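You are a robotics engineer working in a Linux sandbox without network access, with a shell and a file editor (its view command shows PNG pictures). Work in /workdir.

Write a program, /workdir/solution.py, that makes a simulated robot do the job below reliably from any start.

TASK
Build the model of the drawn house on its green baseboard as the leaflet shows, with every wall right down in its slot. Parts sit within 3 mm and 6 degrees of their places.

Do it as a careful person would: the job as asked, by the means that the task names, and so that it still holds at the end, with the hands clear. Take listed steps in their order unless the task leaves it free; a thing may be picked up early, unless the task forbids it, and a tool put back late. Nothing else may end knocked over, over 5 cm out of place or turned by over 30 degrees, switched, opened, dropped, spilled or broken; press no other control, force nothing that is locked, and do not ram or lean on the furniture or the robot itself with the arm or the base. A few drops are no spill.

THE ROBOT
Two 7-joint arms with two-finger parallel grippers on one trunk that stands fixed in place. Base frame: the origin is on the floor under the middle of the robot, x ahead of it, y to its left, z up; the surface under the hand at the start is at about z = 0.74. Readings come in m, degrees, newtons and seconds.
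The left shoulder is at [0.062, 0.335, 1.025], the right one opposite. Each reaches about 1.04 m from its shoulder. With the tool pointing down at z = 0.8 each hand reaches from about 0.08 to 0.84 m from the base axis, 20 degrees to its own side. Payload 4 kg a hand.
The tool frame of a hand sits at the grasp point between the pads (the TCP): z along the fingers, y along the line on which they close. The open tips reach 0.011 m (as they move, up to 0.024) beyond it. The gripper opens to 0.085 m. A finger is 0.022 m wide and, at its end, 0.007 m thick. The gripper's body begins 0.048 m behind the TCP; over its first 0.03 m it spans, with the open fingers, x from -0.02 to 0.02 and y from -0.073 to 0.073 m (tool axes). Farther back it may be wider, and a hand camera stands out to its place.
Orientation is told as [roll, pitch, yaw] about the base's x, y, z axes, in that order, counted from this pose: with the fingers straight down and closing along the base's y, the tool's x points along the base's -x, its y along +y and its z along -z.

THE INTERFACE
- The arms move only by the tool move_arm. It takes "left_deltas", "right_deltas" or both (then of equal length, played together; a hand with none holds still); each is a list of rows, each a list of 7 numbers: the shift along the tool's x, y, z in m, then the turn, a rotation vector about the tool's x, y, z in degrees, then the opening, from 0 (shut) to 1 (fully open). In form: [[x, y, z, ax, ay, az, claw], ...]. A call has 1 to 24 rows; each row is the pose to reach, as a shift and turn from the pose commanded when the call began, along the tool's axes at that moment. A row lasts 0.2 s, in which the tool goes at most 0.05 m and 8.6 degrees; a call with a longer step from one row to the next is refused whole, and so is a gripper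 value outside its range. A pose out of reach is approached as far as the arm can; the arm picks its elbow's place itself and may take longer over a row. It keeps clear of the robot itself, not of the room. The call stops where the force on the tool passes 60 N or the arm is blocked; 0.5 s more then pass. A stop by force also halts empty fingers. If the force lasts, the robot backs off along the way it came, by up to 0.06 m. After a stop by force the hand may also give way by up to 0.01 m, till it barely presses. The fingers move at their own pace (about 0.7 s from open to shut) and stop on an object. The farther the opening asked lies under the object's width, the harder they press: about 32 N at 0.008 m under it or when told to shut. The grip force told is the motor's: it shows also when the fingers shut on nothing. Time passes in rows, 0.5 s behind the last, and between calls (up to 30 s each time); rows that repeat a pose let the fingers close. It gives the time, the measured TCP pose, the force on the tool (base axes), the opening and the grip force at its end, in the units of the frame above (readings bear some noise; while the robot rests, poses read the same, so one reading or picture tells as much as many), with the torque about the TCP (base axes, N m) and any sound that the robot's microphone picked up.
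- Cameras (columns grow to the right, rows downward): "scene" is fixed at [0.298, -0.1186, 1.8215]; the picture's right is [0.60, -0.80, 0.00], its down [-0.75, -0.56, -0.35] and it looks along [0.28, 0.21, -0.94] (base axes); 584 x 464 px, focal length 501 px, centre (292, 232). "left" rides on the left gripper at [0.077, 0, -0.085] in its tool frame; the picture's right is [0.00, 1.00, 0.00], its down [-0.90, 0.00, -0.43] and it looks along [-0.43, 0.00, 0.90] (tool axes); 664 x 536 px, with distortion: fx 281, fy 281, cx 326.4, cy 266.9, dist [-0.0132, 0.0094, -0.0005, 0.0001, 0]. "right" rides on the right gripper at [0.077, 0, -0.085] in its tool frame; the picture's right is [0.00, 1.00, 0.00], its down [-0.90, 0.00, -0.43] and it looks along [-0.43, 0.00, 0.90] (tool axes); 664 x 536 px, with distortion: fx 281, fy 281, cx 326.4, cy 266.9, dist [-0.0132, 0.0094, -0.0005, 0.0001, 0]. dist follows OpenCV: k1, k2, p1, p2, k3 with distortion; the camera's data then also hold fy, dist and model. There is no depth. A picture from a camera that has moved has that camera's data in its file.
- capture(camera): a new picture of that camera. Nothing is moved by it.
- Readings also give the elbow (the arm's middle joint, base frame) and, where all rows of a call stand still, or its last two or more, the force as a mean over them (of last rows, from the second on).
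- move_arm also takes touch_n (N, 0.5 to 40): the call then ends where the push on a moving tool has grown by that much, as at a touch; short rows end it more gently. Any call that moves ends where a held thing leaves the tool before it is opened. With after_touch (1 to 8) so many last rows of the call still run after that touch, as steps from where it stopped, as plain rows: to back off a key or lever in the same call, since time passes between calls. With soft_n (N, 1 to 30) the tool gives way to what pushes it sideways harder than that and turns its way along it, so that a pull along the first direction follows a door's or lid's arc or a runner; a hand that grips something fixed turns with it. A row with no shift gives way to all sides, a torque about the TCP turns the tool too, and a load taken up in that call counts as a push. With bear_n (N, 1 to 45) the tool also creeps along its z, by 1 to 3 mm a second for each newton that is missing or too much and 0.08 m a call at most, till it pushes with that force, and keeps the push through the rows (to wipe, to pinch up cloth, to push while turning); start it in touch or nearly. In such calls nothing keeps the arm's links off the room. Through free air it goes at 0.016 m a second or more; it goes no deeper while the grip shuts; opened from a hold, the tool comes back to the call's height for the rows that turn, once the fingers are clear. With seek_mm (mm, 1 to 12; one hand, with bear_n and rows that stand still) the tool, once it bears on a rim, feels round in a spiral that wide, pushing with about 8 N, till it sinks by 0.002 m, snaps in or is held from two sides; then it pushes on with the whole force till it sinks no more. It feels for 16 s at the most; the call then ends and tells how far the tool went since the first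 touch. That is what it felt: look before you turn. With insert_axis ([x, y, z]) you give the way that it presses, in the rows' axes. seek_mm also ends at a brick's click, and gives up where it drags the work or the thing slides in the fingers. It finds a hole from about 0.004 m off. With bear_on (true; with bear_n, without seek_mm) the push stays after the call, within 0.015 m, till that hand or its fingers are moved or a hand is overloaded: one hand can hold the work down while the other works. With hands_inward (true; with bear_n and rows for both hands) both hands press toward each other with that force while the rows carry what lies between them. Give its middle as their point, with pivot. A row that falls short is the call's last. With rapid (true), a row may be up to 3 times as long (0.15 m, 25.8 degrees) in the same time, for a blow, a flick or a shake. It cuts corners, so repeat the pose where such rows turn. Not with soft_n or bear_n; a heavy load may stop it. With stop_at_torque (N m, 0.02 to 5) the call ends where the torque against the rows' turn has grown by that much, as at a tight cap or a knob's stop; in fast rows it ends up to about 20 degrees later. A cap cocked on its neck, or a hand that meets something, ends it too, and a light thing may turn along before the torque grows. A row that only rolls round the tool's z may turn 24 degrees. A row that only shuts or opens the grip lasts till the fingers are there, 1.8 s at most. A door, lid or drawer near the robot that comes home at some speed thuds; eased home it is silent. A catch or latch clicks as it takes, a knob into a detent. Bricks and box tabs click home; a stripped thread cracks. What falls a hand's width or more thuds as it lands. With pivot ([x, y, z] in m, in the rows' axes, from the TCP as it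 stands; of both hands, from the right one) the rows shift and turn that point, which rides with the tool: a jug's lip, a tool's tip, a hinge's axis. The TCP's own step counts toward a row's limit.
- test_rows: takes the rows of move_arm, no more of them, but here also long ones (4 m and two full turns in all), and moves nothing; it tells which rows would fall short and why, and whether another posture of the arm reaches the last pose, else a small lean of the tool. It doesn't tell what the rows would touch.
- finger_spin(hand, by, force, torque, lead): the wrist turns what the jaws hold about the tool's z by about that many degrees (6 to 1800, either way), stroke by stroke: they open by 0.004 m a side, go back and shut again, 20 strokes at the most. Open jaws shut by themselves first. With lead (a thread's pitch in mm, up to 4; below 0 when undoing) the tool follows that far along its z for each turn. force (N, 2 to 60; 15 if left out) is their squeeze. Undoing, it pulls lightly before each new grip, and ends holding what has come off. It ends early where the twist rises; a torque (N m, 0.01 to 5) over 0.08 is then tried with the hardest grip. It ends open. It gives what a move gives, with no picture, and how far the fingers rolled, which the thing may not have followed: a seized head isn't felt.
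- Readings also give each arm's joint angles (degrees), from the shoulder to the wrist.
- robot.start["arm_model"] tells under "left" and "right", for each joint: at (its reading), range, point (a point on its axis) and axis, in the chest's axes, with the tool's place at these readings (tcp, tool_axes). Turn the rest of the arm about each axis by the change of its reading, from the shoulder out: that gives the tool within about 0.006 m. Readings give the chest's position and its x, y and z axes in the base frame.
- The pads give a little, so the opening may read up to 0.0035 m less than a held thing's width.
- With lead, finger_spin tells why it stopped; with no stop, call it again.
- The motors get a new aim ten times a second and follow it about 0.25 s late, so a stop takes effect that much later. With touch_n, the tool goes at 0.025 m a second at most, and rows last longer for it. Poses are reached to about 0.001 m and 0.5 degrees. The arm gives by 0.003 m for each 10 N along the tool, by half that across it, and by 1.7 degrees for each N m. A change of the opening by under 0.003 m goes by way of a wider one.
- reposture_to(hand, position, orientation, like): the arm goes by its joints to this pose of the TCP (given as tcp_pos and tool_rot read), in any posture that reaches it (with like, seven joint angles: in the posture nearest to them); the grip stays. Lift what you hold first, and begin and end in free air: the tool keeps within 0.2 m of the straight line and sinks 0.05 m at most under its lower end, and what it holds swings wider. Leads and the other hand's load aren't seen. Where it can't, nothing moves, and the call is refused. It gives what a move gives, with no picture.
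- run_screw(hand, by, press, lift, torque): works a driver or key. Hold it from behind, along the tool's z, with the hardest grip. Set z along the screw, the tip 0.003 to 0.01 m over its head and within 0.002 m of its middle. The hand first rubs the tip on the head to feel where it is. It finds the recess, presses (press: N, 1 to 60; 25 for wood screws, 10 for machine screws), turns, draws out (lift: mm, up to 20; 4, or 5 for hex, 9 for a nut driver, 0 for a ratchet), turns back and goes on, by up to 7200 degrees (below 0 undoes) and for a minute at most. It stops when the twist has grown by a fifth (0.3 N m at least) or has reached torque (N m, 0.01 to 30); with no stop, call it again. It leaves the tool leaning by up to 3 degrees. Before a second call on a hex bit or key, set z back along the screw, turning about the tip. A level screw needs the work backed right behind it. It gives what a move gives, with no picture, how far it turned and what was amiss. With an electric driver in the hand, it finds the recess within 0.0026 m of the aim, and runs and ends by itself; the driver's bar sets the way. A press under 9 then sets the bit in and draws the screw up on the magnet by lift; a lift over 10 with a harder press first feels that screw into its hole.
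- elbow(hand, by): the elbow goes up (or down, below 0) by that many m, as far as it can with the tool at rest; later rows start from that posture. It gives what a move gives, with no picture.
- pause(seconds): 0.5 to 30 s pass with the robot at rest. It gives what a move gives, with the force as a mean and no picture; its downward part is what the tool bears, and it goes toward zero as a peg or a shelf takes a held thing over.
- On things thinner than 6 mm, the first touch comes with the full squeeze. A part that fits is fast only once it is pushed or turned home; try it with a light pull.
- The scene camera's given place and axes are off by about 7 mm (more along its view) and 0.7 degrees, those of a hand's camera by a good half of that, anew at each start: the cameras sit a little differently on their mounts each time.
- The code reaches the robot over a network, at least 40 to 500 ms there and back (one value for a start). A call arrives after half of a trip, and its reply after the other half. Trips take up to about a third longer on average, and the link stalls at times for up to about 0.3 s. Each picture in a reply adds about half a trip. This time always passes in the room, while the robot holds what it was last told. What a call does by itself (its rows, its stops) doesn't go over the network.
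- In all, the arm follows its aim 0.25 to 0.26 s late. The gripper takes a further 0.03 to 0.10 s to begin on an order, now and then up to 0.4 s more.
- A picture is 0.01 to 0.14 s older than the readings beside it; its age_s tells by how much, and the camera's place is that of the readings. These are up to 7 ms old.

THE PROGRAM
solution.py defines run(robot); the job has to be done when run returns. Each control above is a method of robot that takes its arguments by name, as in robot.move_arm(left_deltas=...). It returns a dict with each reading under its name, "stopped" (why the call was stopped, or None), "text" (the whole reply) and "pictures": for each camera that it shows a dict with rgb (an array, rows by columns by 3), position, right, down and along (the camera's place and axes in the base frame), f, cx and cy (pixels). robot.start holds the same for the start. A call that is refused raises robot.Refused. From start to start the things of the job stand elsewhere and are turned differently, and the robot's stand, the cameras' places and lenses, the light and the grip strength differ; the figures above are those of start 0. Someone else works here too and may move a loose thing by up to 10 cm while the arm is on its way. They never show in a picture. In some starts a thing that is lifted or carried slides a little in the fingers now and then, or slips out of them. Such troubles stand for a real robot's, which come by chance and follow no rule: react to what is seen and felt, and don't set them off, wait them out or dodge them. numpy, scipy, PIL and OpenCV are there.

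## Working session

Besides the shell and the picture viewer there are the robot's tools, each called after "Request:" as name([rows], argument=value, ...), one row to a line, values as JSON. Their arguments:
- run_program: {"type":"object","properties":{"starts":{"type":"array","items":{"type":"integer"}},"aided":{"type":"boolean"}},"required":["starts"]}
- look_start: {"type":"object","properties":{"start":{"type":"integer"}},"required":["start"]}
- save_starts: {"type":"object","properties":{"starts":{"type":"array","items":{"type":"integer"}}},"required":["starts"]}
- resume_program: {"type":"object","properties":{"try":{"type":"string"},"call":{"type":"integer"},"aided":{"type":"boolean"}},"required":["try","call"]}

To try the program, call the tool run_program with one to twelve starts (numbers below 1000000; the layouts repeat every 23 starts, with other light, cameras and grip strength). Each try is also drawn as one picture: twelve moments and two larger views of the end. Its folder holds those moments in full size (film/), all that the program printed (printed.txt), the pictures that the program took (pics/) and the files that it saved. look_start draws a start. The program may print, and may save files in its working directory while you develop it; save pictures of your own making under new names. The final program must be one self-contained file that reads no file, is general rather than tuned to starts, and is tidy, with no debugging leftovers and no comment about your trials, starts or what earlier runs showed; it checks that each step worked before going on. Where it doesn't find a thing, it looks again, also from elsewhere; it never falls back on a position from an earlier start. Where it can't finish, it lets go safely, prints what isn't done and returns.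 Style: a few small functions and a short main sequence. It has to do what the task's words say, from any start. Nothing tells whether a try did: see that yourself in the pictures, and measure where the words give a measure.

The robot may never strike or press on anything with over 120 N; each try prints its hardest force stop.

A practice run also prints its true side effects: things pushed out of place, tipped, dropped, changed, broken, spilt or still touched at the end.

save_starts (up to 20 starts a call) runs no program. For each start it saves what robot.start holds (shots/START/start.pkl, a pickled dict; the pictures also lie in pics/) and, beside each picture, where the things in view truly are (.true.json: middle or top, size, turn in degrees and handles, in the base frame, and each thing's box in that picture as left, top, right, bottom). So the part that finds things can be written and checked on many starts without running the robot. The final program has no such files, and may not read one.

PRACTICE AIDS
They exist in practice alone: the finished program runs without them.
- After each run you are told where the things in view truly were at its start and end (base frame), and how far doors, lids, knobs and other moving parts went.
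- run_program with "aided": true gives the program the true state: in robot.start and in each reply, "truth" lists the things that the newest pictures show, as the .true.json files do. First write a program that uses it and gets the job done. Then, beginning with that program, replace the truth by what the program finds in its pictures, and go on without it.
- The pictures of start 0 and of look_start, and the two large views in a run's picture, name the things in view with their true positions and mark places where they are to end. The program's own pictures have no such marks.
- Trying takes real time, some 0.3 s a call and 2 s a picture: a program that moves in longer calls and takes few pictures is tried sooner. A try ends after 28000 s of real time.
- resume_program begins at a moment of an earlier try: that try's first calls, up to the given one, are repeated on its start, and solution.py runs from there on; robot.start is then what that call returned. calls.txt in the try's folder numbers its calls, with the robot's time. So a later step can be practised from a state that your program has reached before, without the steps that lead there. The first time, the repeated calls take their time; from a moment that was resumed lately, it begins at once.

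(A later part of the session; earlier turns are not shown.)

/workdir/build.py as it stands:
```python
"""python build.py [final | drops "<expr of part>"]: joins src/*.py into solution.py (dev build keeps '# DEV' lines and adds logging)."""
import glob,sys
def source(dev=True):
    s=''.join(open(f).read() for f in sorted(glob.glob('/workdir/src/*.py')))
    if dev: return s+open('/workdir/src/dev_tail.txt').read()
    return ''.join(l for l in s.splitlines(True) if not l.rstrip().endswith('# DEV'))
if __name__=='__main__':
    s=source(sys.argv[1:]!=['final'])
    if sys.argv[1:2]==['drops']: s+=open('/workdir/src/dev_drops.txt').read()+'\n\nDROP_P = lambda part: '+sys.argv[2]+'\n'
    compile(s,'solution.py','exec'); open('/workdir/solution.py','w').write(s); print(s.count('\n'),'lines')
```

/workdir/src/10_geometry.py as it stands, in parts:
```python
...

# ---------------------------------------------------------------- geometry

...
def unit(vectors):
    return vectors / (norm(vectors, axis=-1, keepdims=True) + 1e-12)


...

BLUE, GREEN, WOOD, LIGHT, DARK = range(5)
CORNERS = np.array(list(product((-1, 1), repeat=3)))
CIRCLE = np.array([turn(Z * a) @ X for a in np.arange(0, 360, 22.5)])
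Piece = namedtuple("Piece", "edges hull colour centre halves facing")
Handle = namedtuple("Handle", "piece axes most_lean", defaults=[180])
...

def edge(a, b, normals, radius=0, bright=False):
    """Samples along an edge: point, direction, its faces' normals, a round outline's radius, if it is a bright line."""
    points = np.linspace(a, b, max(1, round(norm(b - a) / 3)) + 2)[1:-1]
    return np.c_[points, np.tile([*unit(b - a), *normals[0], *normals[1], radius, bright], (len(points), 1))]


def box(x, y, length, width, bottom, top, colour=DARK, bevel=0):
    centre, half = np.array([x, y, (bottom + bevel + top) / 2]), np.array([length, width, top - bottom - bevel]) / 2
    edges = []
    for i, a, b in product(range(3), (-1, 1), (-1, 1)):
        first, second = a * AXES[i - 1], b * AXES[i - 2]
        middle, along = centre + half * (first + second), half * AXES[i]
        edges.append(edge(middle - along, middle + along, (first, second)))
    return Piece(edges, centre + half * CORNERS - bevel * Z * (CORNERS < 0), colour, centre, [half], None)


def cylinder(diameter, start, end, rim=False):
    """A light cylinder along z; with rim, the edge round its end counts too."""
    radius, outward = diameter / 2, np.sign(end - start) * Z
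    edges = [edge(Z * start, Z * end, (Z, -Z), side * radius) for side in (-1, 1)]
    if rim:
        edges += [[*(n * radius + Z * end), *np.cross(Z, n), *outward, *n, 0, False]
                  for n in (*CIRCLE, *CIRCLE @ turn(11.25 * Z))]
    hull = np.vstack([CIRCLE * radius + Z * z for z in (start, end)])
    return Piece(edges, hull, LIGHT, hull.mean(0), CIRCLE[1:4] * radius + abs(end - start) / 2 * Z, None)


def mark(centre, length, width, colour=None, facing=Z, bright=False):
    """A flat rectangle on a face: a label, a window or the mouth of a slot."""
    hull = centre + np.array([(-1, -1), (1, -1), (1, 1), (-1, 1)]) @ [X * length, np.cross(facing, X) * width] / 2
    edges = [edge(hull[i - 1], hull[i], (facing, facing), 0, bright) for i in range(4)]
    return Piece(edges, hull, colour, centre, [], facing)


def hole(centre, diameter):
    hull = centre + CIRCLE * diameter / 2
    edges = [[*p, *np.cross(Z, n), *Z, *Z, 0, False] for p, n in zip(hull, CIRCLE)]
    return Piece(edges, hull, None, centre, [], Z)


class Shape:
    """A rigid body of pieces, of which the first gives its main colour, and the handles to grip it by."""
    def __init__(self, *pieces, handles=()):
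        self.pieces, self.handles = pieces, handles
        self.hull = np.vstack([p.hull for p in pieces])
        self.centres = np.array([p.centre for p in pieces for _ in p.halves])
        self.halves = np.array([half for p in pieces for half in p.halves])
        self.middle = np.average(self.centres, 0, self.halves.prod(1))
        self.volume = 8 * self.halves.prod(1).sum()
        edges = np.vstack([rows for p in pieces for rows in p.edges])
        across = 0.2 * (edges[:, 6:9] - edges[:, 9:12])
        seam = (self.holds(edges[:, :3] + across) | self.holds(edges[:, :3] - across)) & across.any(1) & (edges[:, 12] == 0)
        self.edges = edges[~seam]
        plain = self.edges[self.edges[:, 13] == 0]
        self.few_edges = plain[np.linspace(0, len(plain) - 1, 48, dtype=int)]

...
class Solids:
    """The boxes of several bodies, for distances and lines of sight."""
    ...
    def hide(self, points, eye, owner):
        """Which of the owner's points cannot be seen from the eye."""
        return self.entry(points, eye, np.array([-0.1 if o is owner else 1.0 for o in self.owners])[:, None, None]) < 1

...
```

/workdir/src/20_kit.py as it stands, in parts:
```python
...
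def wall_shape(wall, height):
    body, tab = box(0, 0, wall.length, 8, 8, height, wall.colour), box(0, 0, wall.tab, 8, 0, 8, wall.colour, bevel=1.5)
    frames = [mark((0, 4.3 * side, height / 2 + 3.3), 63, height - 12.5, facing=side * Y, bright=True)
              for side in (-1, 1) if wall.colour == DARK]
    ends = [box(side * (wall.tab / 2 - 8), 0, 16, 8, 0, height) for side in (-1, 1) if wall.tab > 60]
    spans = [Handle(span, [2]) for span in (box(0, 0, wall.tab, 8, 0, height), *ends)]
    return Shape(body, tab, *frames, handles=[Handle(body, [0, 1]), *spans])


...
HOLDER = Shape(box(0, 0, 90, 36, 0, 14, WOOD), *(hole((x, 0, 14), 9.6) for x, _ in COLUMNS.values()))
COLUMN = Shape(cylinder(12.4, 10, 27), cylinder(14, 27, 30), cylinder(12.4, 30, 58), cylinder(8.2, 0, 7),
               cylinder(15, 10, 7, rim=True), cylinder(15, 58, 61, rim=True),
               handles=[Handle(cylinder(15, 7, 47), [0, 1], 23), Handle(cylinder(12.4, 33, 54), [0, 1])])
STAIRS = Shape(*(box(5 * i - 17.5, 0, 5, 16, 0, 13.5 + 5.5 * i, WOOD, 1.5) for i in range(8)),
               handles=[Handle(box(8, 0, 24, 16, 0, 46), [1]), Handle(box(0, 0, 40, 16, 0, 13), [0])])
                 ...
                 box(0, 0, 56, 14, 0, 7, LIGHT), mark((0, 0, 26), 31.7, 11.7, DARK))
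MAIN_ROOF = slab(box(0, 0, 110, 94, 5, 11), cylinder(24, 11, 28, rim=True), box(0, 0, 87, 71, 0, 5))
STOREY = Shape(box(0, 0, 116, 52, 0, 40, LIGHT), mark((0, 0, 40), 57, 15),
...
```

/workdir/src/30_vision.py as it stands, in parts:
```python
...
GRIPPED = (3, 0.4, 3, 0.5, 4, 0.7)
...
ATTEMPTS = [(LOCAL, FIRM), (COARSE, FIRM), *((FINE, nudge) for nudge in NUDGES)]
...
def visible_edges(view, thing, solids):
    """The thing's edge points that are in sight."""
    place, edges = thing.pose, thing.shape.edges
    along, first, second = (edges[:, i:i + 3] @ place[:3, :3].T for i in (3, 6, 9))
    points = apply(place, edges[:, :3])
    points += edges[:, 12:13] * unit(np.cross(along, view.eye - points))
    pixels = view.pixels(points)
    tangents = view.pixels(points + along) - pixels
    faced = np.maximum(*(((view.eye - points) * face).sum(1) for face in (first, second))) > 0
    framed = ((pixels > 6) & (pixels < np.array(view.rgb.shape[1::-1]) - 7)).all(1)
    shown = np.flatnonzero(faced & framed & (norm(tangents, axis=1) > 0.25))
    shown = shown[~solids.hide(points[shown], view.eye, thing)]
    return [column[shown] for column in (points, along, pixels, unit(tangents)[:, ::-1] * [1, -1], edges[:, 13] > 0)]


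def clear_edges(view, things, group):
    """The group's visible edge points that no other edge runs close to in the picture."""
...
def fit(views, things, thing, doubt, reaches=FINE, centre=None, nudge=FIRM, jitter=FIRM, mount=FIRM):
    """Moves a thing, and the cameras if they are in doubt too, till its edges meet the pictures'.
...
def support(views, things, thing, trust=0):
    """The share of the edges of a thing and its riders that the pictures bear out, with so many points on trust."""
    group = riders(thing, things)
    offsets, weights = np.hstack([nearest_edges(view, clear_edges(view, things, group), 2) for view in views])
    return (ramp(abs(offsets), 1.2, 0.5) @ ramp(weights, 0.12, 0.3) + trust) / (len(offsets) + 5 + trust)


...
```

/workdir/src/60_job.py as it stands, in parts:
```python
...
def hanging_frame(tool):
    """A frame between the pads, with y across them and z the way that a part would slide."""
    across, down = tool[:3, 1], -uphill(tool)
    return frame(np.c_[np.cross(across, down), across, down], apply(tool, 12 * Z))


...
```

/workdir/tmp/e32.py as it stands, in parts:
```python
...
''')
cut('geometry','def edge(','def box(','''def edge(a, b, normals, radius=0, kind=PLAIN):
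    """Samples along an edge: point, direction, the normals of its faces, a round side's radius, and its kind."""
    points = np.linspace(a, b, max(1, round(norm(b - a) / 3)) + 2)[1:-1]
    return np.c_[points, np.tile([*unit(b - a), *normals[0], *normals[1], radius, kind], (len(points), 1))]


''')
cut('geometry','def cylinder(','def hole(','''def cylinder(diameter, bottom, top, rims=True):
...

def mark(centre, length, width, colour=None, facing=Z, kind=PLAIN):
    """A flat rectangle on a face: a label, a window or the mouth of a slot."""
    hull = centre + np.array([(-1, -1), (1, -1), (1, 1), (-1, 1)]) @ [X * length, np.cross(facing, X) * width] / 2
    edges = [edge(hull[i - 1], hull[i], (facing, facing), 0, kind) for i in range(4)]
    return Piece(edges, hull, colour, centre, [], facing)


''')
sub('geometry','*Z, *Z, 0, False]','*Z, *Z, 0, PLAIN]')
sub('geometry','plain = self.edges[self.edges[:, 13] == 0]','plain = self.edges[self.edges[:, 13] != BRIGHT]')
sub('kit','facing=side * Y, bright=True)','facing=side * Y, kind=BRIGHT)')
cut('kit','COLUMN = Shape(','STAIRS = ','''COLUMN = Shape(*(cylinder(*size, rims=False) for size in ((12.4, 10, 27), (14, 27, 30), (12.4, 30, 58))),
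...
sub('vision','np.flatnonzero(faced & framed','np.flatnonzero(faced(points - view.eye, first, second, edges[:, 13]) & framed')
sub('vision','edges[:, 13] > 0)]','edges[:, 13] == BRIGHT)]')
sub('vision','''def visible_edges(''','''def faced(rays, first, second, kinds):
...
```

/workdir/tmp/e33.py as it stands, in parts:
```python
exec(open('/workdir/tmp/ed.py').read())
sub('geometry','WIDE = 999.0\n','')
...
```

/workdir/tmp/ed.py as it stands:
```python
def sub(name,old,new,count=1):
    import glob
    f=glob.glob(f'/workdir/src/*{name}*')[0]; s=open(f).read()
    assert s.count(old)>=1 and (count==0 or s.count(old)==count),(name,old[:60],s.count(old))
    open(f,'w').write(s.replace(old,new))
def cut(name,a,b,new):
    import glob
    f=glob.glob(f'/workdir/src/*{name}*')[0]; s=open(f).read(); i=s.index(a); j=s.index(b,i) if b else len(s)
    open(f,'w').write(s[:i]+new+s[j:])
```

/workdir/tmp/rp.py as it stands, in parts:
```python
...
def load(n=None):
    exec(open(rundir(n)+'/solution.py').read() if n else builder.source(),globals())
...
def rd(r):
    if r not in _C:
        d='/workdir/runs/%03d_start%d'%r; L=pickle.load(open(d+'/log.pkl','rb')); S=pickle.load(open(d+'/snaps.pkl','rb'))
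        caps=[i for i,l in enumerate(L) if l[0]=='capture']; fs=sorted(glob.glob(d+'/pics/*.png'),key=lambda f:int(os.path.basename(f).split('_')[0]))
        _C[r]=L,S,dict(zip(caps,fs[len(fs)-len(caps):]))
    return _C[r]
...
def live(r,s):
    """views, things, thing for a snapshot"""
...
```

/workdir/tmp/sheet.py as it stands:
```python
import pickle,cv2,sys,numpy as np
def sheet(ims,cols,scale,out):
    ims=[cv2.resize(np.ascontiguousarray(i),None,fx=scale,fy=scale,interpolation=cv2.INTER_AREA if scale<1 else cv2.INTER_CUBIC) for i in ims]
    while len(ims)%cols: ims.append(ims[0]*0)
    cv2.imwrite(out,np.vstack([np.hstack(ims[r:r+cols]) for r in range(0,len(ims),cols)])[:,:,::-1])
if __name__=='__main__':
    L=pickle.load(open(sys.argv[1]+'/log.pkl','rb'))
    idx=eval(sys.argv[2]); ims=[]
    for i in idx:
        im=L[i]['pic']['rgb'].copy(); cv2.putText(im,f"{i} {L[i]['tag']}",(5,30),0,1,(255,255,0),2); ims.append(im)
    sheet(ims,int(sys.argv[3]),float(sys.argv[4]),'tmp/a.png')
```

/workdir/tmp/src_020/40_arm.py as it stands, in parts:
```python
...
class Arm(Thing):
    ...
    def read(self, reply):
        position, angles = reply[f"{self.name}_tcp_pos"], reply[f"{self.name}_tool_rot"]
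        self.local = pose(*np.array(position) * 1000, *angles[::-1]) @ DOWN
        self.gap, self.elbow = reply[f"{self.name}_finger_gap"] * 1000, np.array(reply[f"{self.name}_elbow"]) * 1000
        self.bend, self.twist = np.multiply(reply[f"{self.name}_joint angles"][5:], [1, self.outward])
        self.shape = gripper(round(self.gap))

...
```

View /workdir/tmp/a.png

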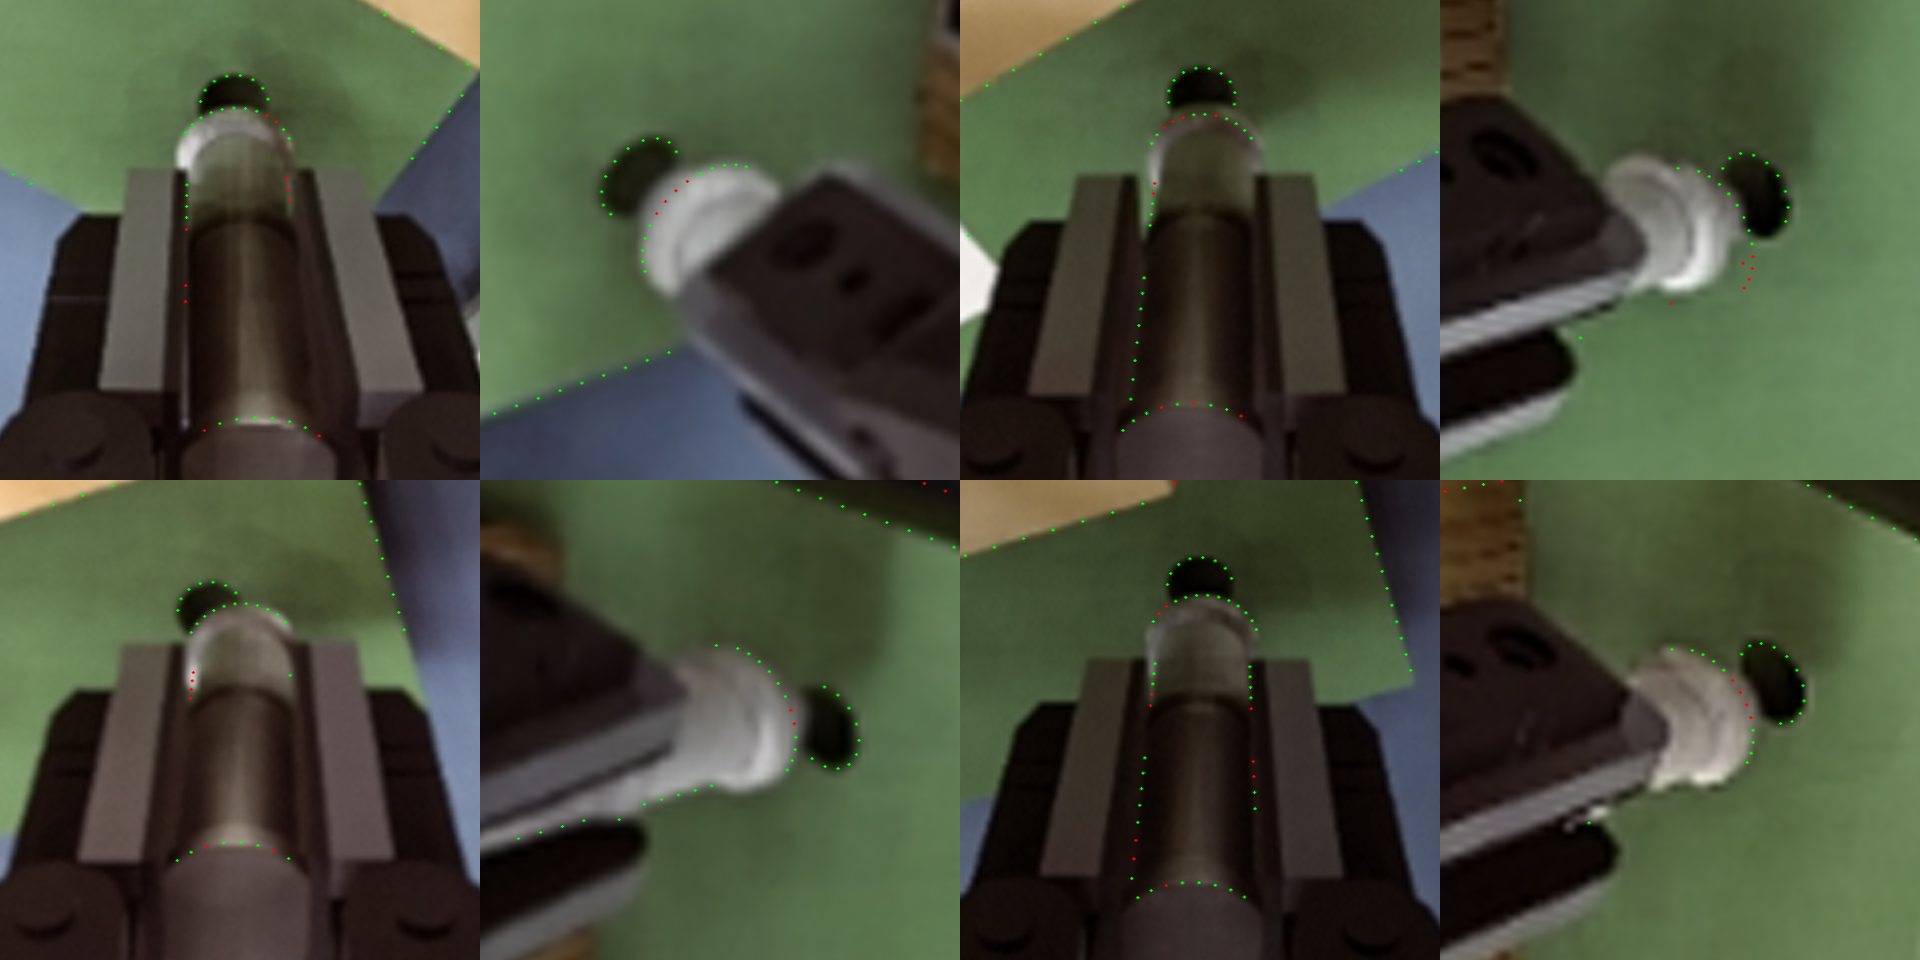

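```bash
cd /workdir && cp -r src tmp/src_020b && cat > tmp/e34.py <<'EOF'
exec(open('/workdir/tmp/ed.py').read())
sub('geometry','''BLUE, GREEN, WOOD, LIGHT, DARK = range(5)
''','''BLUE, GREEN, WOOD, LIGHT, DARK = range(5)
PLAIN, BRIGHT, OUTLINE = 1, 2, 3  # an edge shows as a step, as a bright line, or only against other things
''')
cut('geometry','def edge(','def box(','''def edge(a, b, normals, radius=0, kind=PLAIN):
    """Samples along an edge: point, direction, the normals of its faces, a round side's radius, and its kind."""
    points = np.linspace(a, b, max(1, round(norm(b - a) / 3)) + 2)[1:-1]
    return np.c_[points, np.tile([*unit(b - a), *normals[0], *normals[1], radius, kind], (len(points), 1))]


''')
sub('geometry','''end, rim=False):
    """A light cylinder along z; with rim, the edge round its end counts too."""''','''end, rim=None):
    """A light cylinder along z; rim is the kind of the edge round its end, if that shows."""''')
sub('geometry','*outward, *n, 0, False]','*outward, *n, 0, rim]')
sub('geometry','facing=Z, bright=False)','facing=Z, kind=PLAIN)')
sub('geometry','(facing, facing), 0, bright)','(facing, facing), 0, kind)')
sub('geometry','*Z, *Z, 0, False]','*Z, *Z, 0, PLAIN]')
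sub('geometry','plain = self.edges[self.edges[:, 13] == 0]','plain = self.edges[self.edges[:, 13] != BRIGHT]')
sub('kit','facing=side * Y, bright=True)','facing=side * Y, kind=BRIGHT)')
cut('kit','COLUMN = Shape(','STAIRS = ','''COLUMN = Shape(cylinder(12.4, 10, 27), cylinder(14, 27, 30), cylinder(12.4, 30, 58), cylinder(15, 58, 61, PLAIN),
               cylinder(15, 10, 7, OUTLINE), cylinder(8.2, 7, 1.5, OUTLINE), cylinder(5.2, 1.5, 0),
               handles=[Handle(cylinder(15, 7, 47), [0, 1], 23), Handle(cylinder(12.4, 33, 54), [0, 1])])
''')
sub('kit','cylinder(24, 11, 28, rim=True)','cylinder(24, 11, 28, PLAIN)')
sub('vision','''    shown = np.flatnonzero(faced & framed & (norm(tangents, axis=1) > 0.25))
''','''    blended = (edges[:, 13] == OUTLINE) & Solids([thing]).hide(points, 2 * points - view.eye, thing)
    shown = np.flatnonzero(faced & framed & ~blended & (norm(tangents, axis=1) > 0.25))
''')
sub('vision','edges[:, 13] > 0)]','edges[:, 13] == BRIGHT)]')
EOF
python tmp/e34.py && python build.py && python tmp/cz2.py
```

```text
1641 lines
93 235 share 0.71 tip(tool) [-0.3 -0.3  1.2] old [ 0.5 -0.5 -0.6] tilt [0.  0.5] down [0.39 0.61 0.92] -> [ 0.1 -0.1 -1. ]
93 255 share 0.76 tip(tool) [-0.4  0.4 -0.1] old [ 0.1  0.3 -2.3] tilt [-0.   0.6] down [-1.44  0.98  1.37] -> [-1.   0.8 -0.8]
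99 276 share 0.65 tip(tool) [-2.6  0.6  2.9] old [0.5 0.  0.6] tilt [-0.3 -0.9] down [-0.57 -0.76  0.55] -> [ 1.6  1.5 -1.7]
99 296 share 0.81 tip(tool) [-1.1  0.7  0.9] old [-0.7 -0.2  0.2] tilt [-0.4  0.4] down [ 0.62 -0.02 -0.04] -> [ 0.4  0.9 -0.8]
100 266 share 0.72 tip(tool) [ 0.4  0.2 -0.2] old [ 0.8  0.  -2.4] tilt [0.2 0.5] down [0.09 0.18 1.58] -> [ 0.4  0.  -0.6]
100 286 share 0.74 tip(tool) [-1.2  0.9 -0.1] old [-0.8  0.9 -2.5] tilt [-0.4  0.7] down [0.27 0.05 1.7 ] -> [ 0.3 -0.3 -0.8]
101 238 share 0.70 tip(tool) [-0.4 -0.5  0.2] old [ 0.  -0.1 -1.7] tilt [0.2 0.4] down [ 0.03 -0.32  1.64] -> [ 0.1  0.2 -0.3]
101 258 share 0.76 tip(tool) [ 0.7 -0.1 -2.2] old [ 1.6 -0.  -0.5] tilt [ 0.1 -4.9] down [ 1.37 -1.53  1.52] -> [ 0.9 -0.7  3.1]
102 280 share 0.66 tip(tool) [ 0.2 -0.2 -1.7] old [ 1.7 -0.  -1.4] tilt [ 0.2 -4.3] down [-0.7   0.01  2.38] -> [ 0.5 -1.   2.6]
102 284 share 0.72 tip(tool) [ 0.7 -0.2 -2.6] old [ 1.5 -0.1 -1.1] tilt [ 0.3 -5.1] down [-0.72  0.28  2.05] -> [-0.1 -0.3  3.4]
102 304 share 0.71 tip(tool) [ 0.   0.3 -1.5] old [ 0.1  0.6 -2.9] tilt [-0.1  0.4] down [-0.42  0.36  1.7 ] -> [-0.5  0.1  0.2]
104 270 share 0.72 tip(tool) [0.4 0.1 0. ] old [ 0.6 -0.3 -1.2] tilt [0.1 0.7] down [0.67 0.18 1.1 ] -> [ 0.8 -0.2 -0.1]
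104 290 share 0.81 tip(tool) [-1.3  0.7  1. ] old [-0.3 -0.3 -0. ] tilt [-0.6  0.6] down [-0.83 -0.57  0.12] -> [-0.1 -1.7 -1. ]
108 271 share 0.65 tip(tool) [-0.2  0.3  0.3] old [-0.1  0.  -2.1] tilt [-0.1  0.9] down [ 0.07 -0.75  2.25] -> [-0.1 -0.9 -0.2]
108 275 share 0.71 tip(tool) [-0.5  0.3  0.7] old [ 1.9  0.3 -0.5] tilt [-0.   0.6] down [ 0.71 -0.45  7.27] -> [-0.7  1.6  6.2]
108 296 share 0.69 tip(tool) [-0.4  0.4  1.2] old [-0.4  0.5 -1.3] tilt [0.1 0.5] down [ 0.39 -0.85  1.78] -> [ 0.6 -0.9 -0.7]
111 244 share 0.81 tip(tool) [-0.1 -0.1  0.8] old [-0.1 -0.4  0.5] tilt [ 0.1 -0.4] down [-0.49 -0.4   0.21] -> [-0.2 -0.6 -0.2]
111 264 share 0.74 tip(tool) [-0.3  0.3  2.3] old [-1.2  0.   1.3] tilt [-0.2  0.3] down [0.29 0.23 4.6 ] -> [0.9 1.  3.6]
111 268 share 0.77 tip(tool) [-1.9  0.3  1.9] old [-0.6 -0.1 -0. ] tilt [-0.3 -1.4] down [0.02 0.6  0.82] -> [ 0.1 -0.7 -1.1]
rms [0.67 0.63 1.46 0.61 0.8  1.48]
```

View /workdir/tmp/a.png

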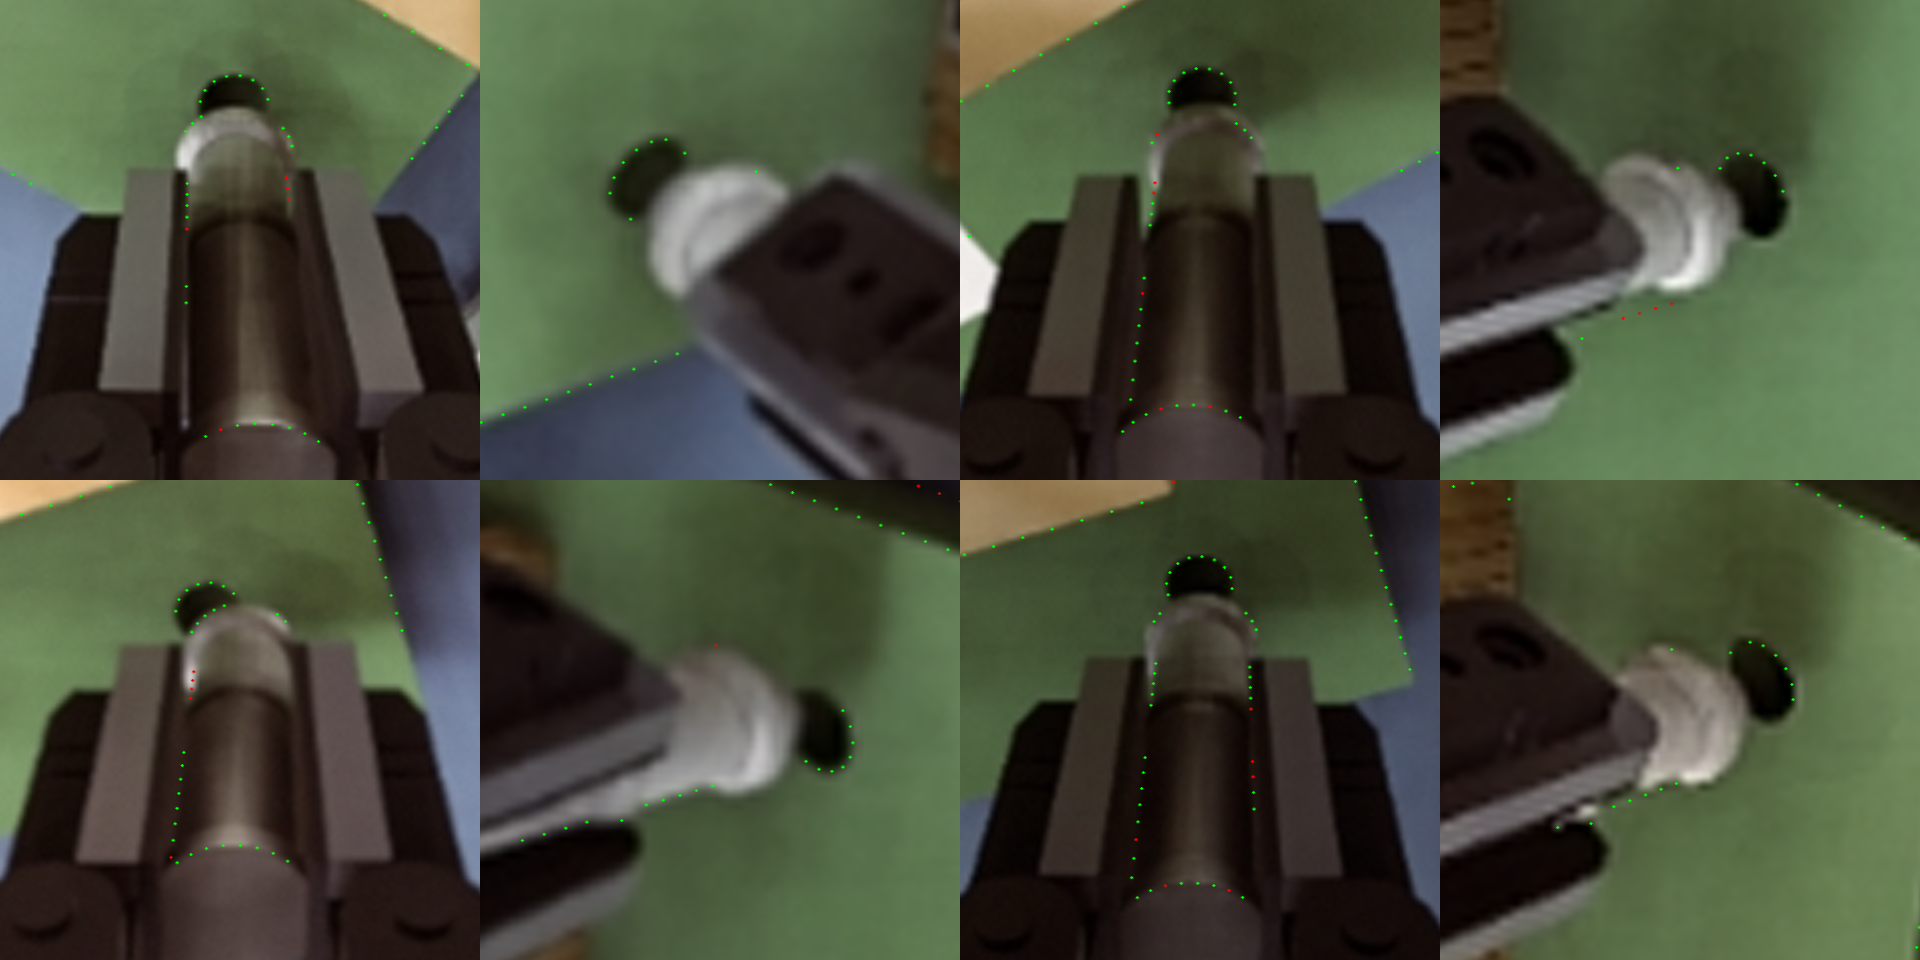

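```bash
cd /workdir && cp tmp/src_020b/* src/ && cat > tmp/t.py <<'EOF'
exec(open('/workdir/tmp/rp.py').read()); load()
r=(20,99)
for i in (273,276):
    views,things,t=live(r,[s for s in rd(r)[1] if s['i']==i and s['what']=='measure'][0]); start=t.local; out=[]
    for reaches,nudge in ATTEMPTS:
        t.local=start
        d,_=fit(views,things,t,GRIPPED,reaches,hanging_frame(t.base.pose),nudge)
        out.append((support(views,things,t),d,[round(support([v],things,t),2) for v in views],[len(clear_edges(v,things,[t]).points) for v in views],(t.local-start)[:3,3].round(1)))
    print(i,out[0])
    for o in sorted(out,key=lambda o:-o[0])[:9]: print('   ',o)
EOF
python tmp/t.py
```

```text
273 (np.float64(0.6673968006191509), np.float64(0.46939970353154553), [np.float64(0.57), np.float64(0.69)], [35, 20], array([-0.5,  0.2,  0. ]))
    (np.float64(0.6797207361605858), np.float64(0.5106899017196925), [np.float64(0.59), np.float64(0.69)], [34, 20], array([-0.6,  0.2,  0. ]))
    (np.float64(0.6673968006191509), np.float64(0.46939970353154553), [np.float64(0.57), np.float64(0.69)], [35, 20], array([-0.5,  0.2,  0. ]))
    (np.float64(0.6647403161263182), np.float64(0.44507675318484335), [np.float64(0.57), np.float64(0.68)], [35, 20], array([-0.5,  0.2,  0. ]))
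    (np.float64(0.6641628455131633), np.float64(0.48372516243865493), [np.float64(0.58), np.float64(0.67)], [35, 19], array([-0.5,  0.2,  0. ]))
    (np.float64(0.6536819147587698), np.float64(0.34272667537238416), [np.float64(0.56), np.float64(0.69)], [37, 20], array([-0.4,  0.1,  0.1]))
    (np.float64(0.6444735473228825), np.float64(0.27578947899879225), [np.float64(0.54), np.float64(0.69)], [38, 20], array([-0.4,  0.1,  0.1]))
    (np.float64(0.6352501528318889), np.float64(0.18765422785143313), [np.float64(0.53), np.float64(0.69)], [39, 20], array([-0.4,  0. ,  0.1]))
    (np.float64(0.6347786049718016), np.float64(0.1993312200263782), [np.float64(0.53), np.float64(0.69)], [39, 20], array([-0.4,  0.1,  0.1]))
    (np.float64(0.6247381192598758), np.float64(0.19484326330713406), [np.float64(0.52), np.float64(0.68)], [39, 20], array([-0.3,  0.1,  0.2]))
276 (np.float64(0.5455222943954886), np.float64(0.44286444091485566), [np.float64(0.48), np.float64(0.55)], [38, 14], array([-0. , -0. ,  0.5]))
    (np.float64(0.6609333354808726), np.float64(1.5021744180732868), [np.float64(0.67), np.float64(0.49)], [42, 16], array([-3.1,  0.5,  1.9]))
    (np.float64(0.6366339132050846), np.float64(1.4990265667062235), [np.float64(0.64), np.float64(0.49)], [42, 16], array([-3. ,  0.5,  1.8]))
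    (np.float64(0.6211264123004377), np.float64(1.4491419214932435), [np.float64(0.61), np.float64(0.49)], [44, 15], array([-0.3,  0.7,  0.1]))
    (np.float64(0.610523800982099), np.float64(1.3980722668358445), [np.float64(0.6), np.float64(0.49)], [44, 15], array([-0.3,  0.6,  0.2]))
    (np.float64(0.6098490681224832), np.float64(1.4100711274394755), [np.float64(0.6), np.float64(0.47)], [44, 15], array([-0.3,  0.6,  0.2]))
    (np.float64(0.6069738798813825), np.float64(1.431343516333768), [np.float64(0.59), np.float64(0.49)], [44, 15], array([-0.3,  0.7,  0.1]))
    (np.float64(0.5957684053558447), np.float64(1.4245758987170225), [np.float64(0.58), np.float64(0.49)], [44, 15], array([-0.3,  0.7,  0.1]))
    (np.float64(0.594736423330207), np.float64(1.394524818273433), [np.float64(0.58), np.float64(0.48)], [44, 15], array([-0.3,  0.6,  0.1]))
    (np.float64(0.5934935256271235), np.float64(1.4044447592531792), [np.float64(0.58), np.float64(0.49)], [44, 15], array([-0.3,  0.6,  0.1]))
```

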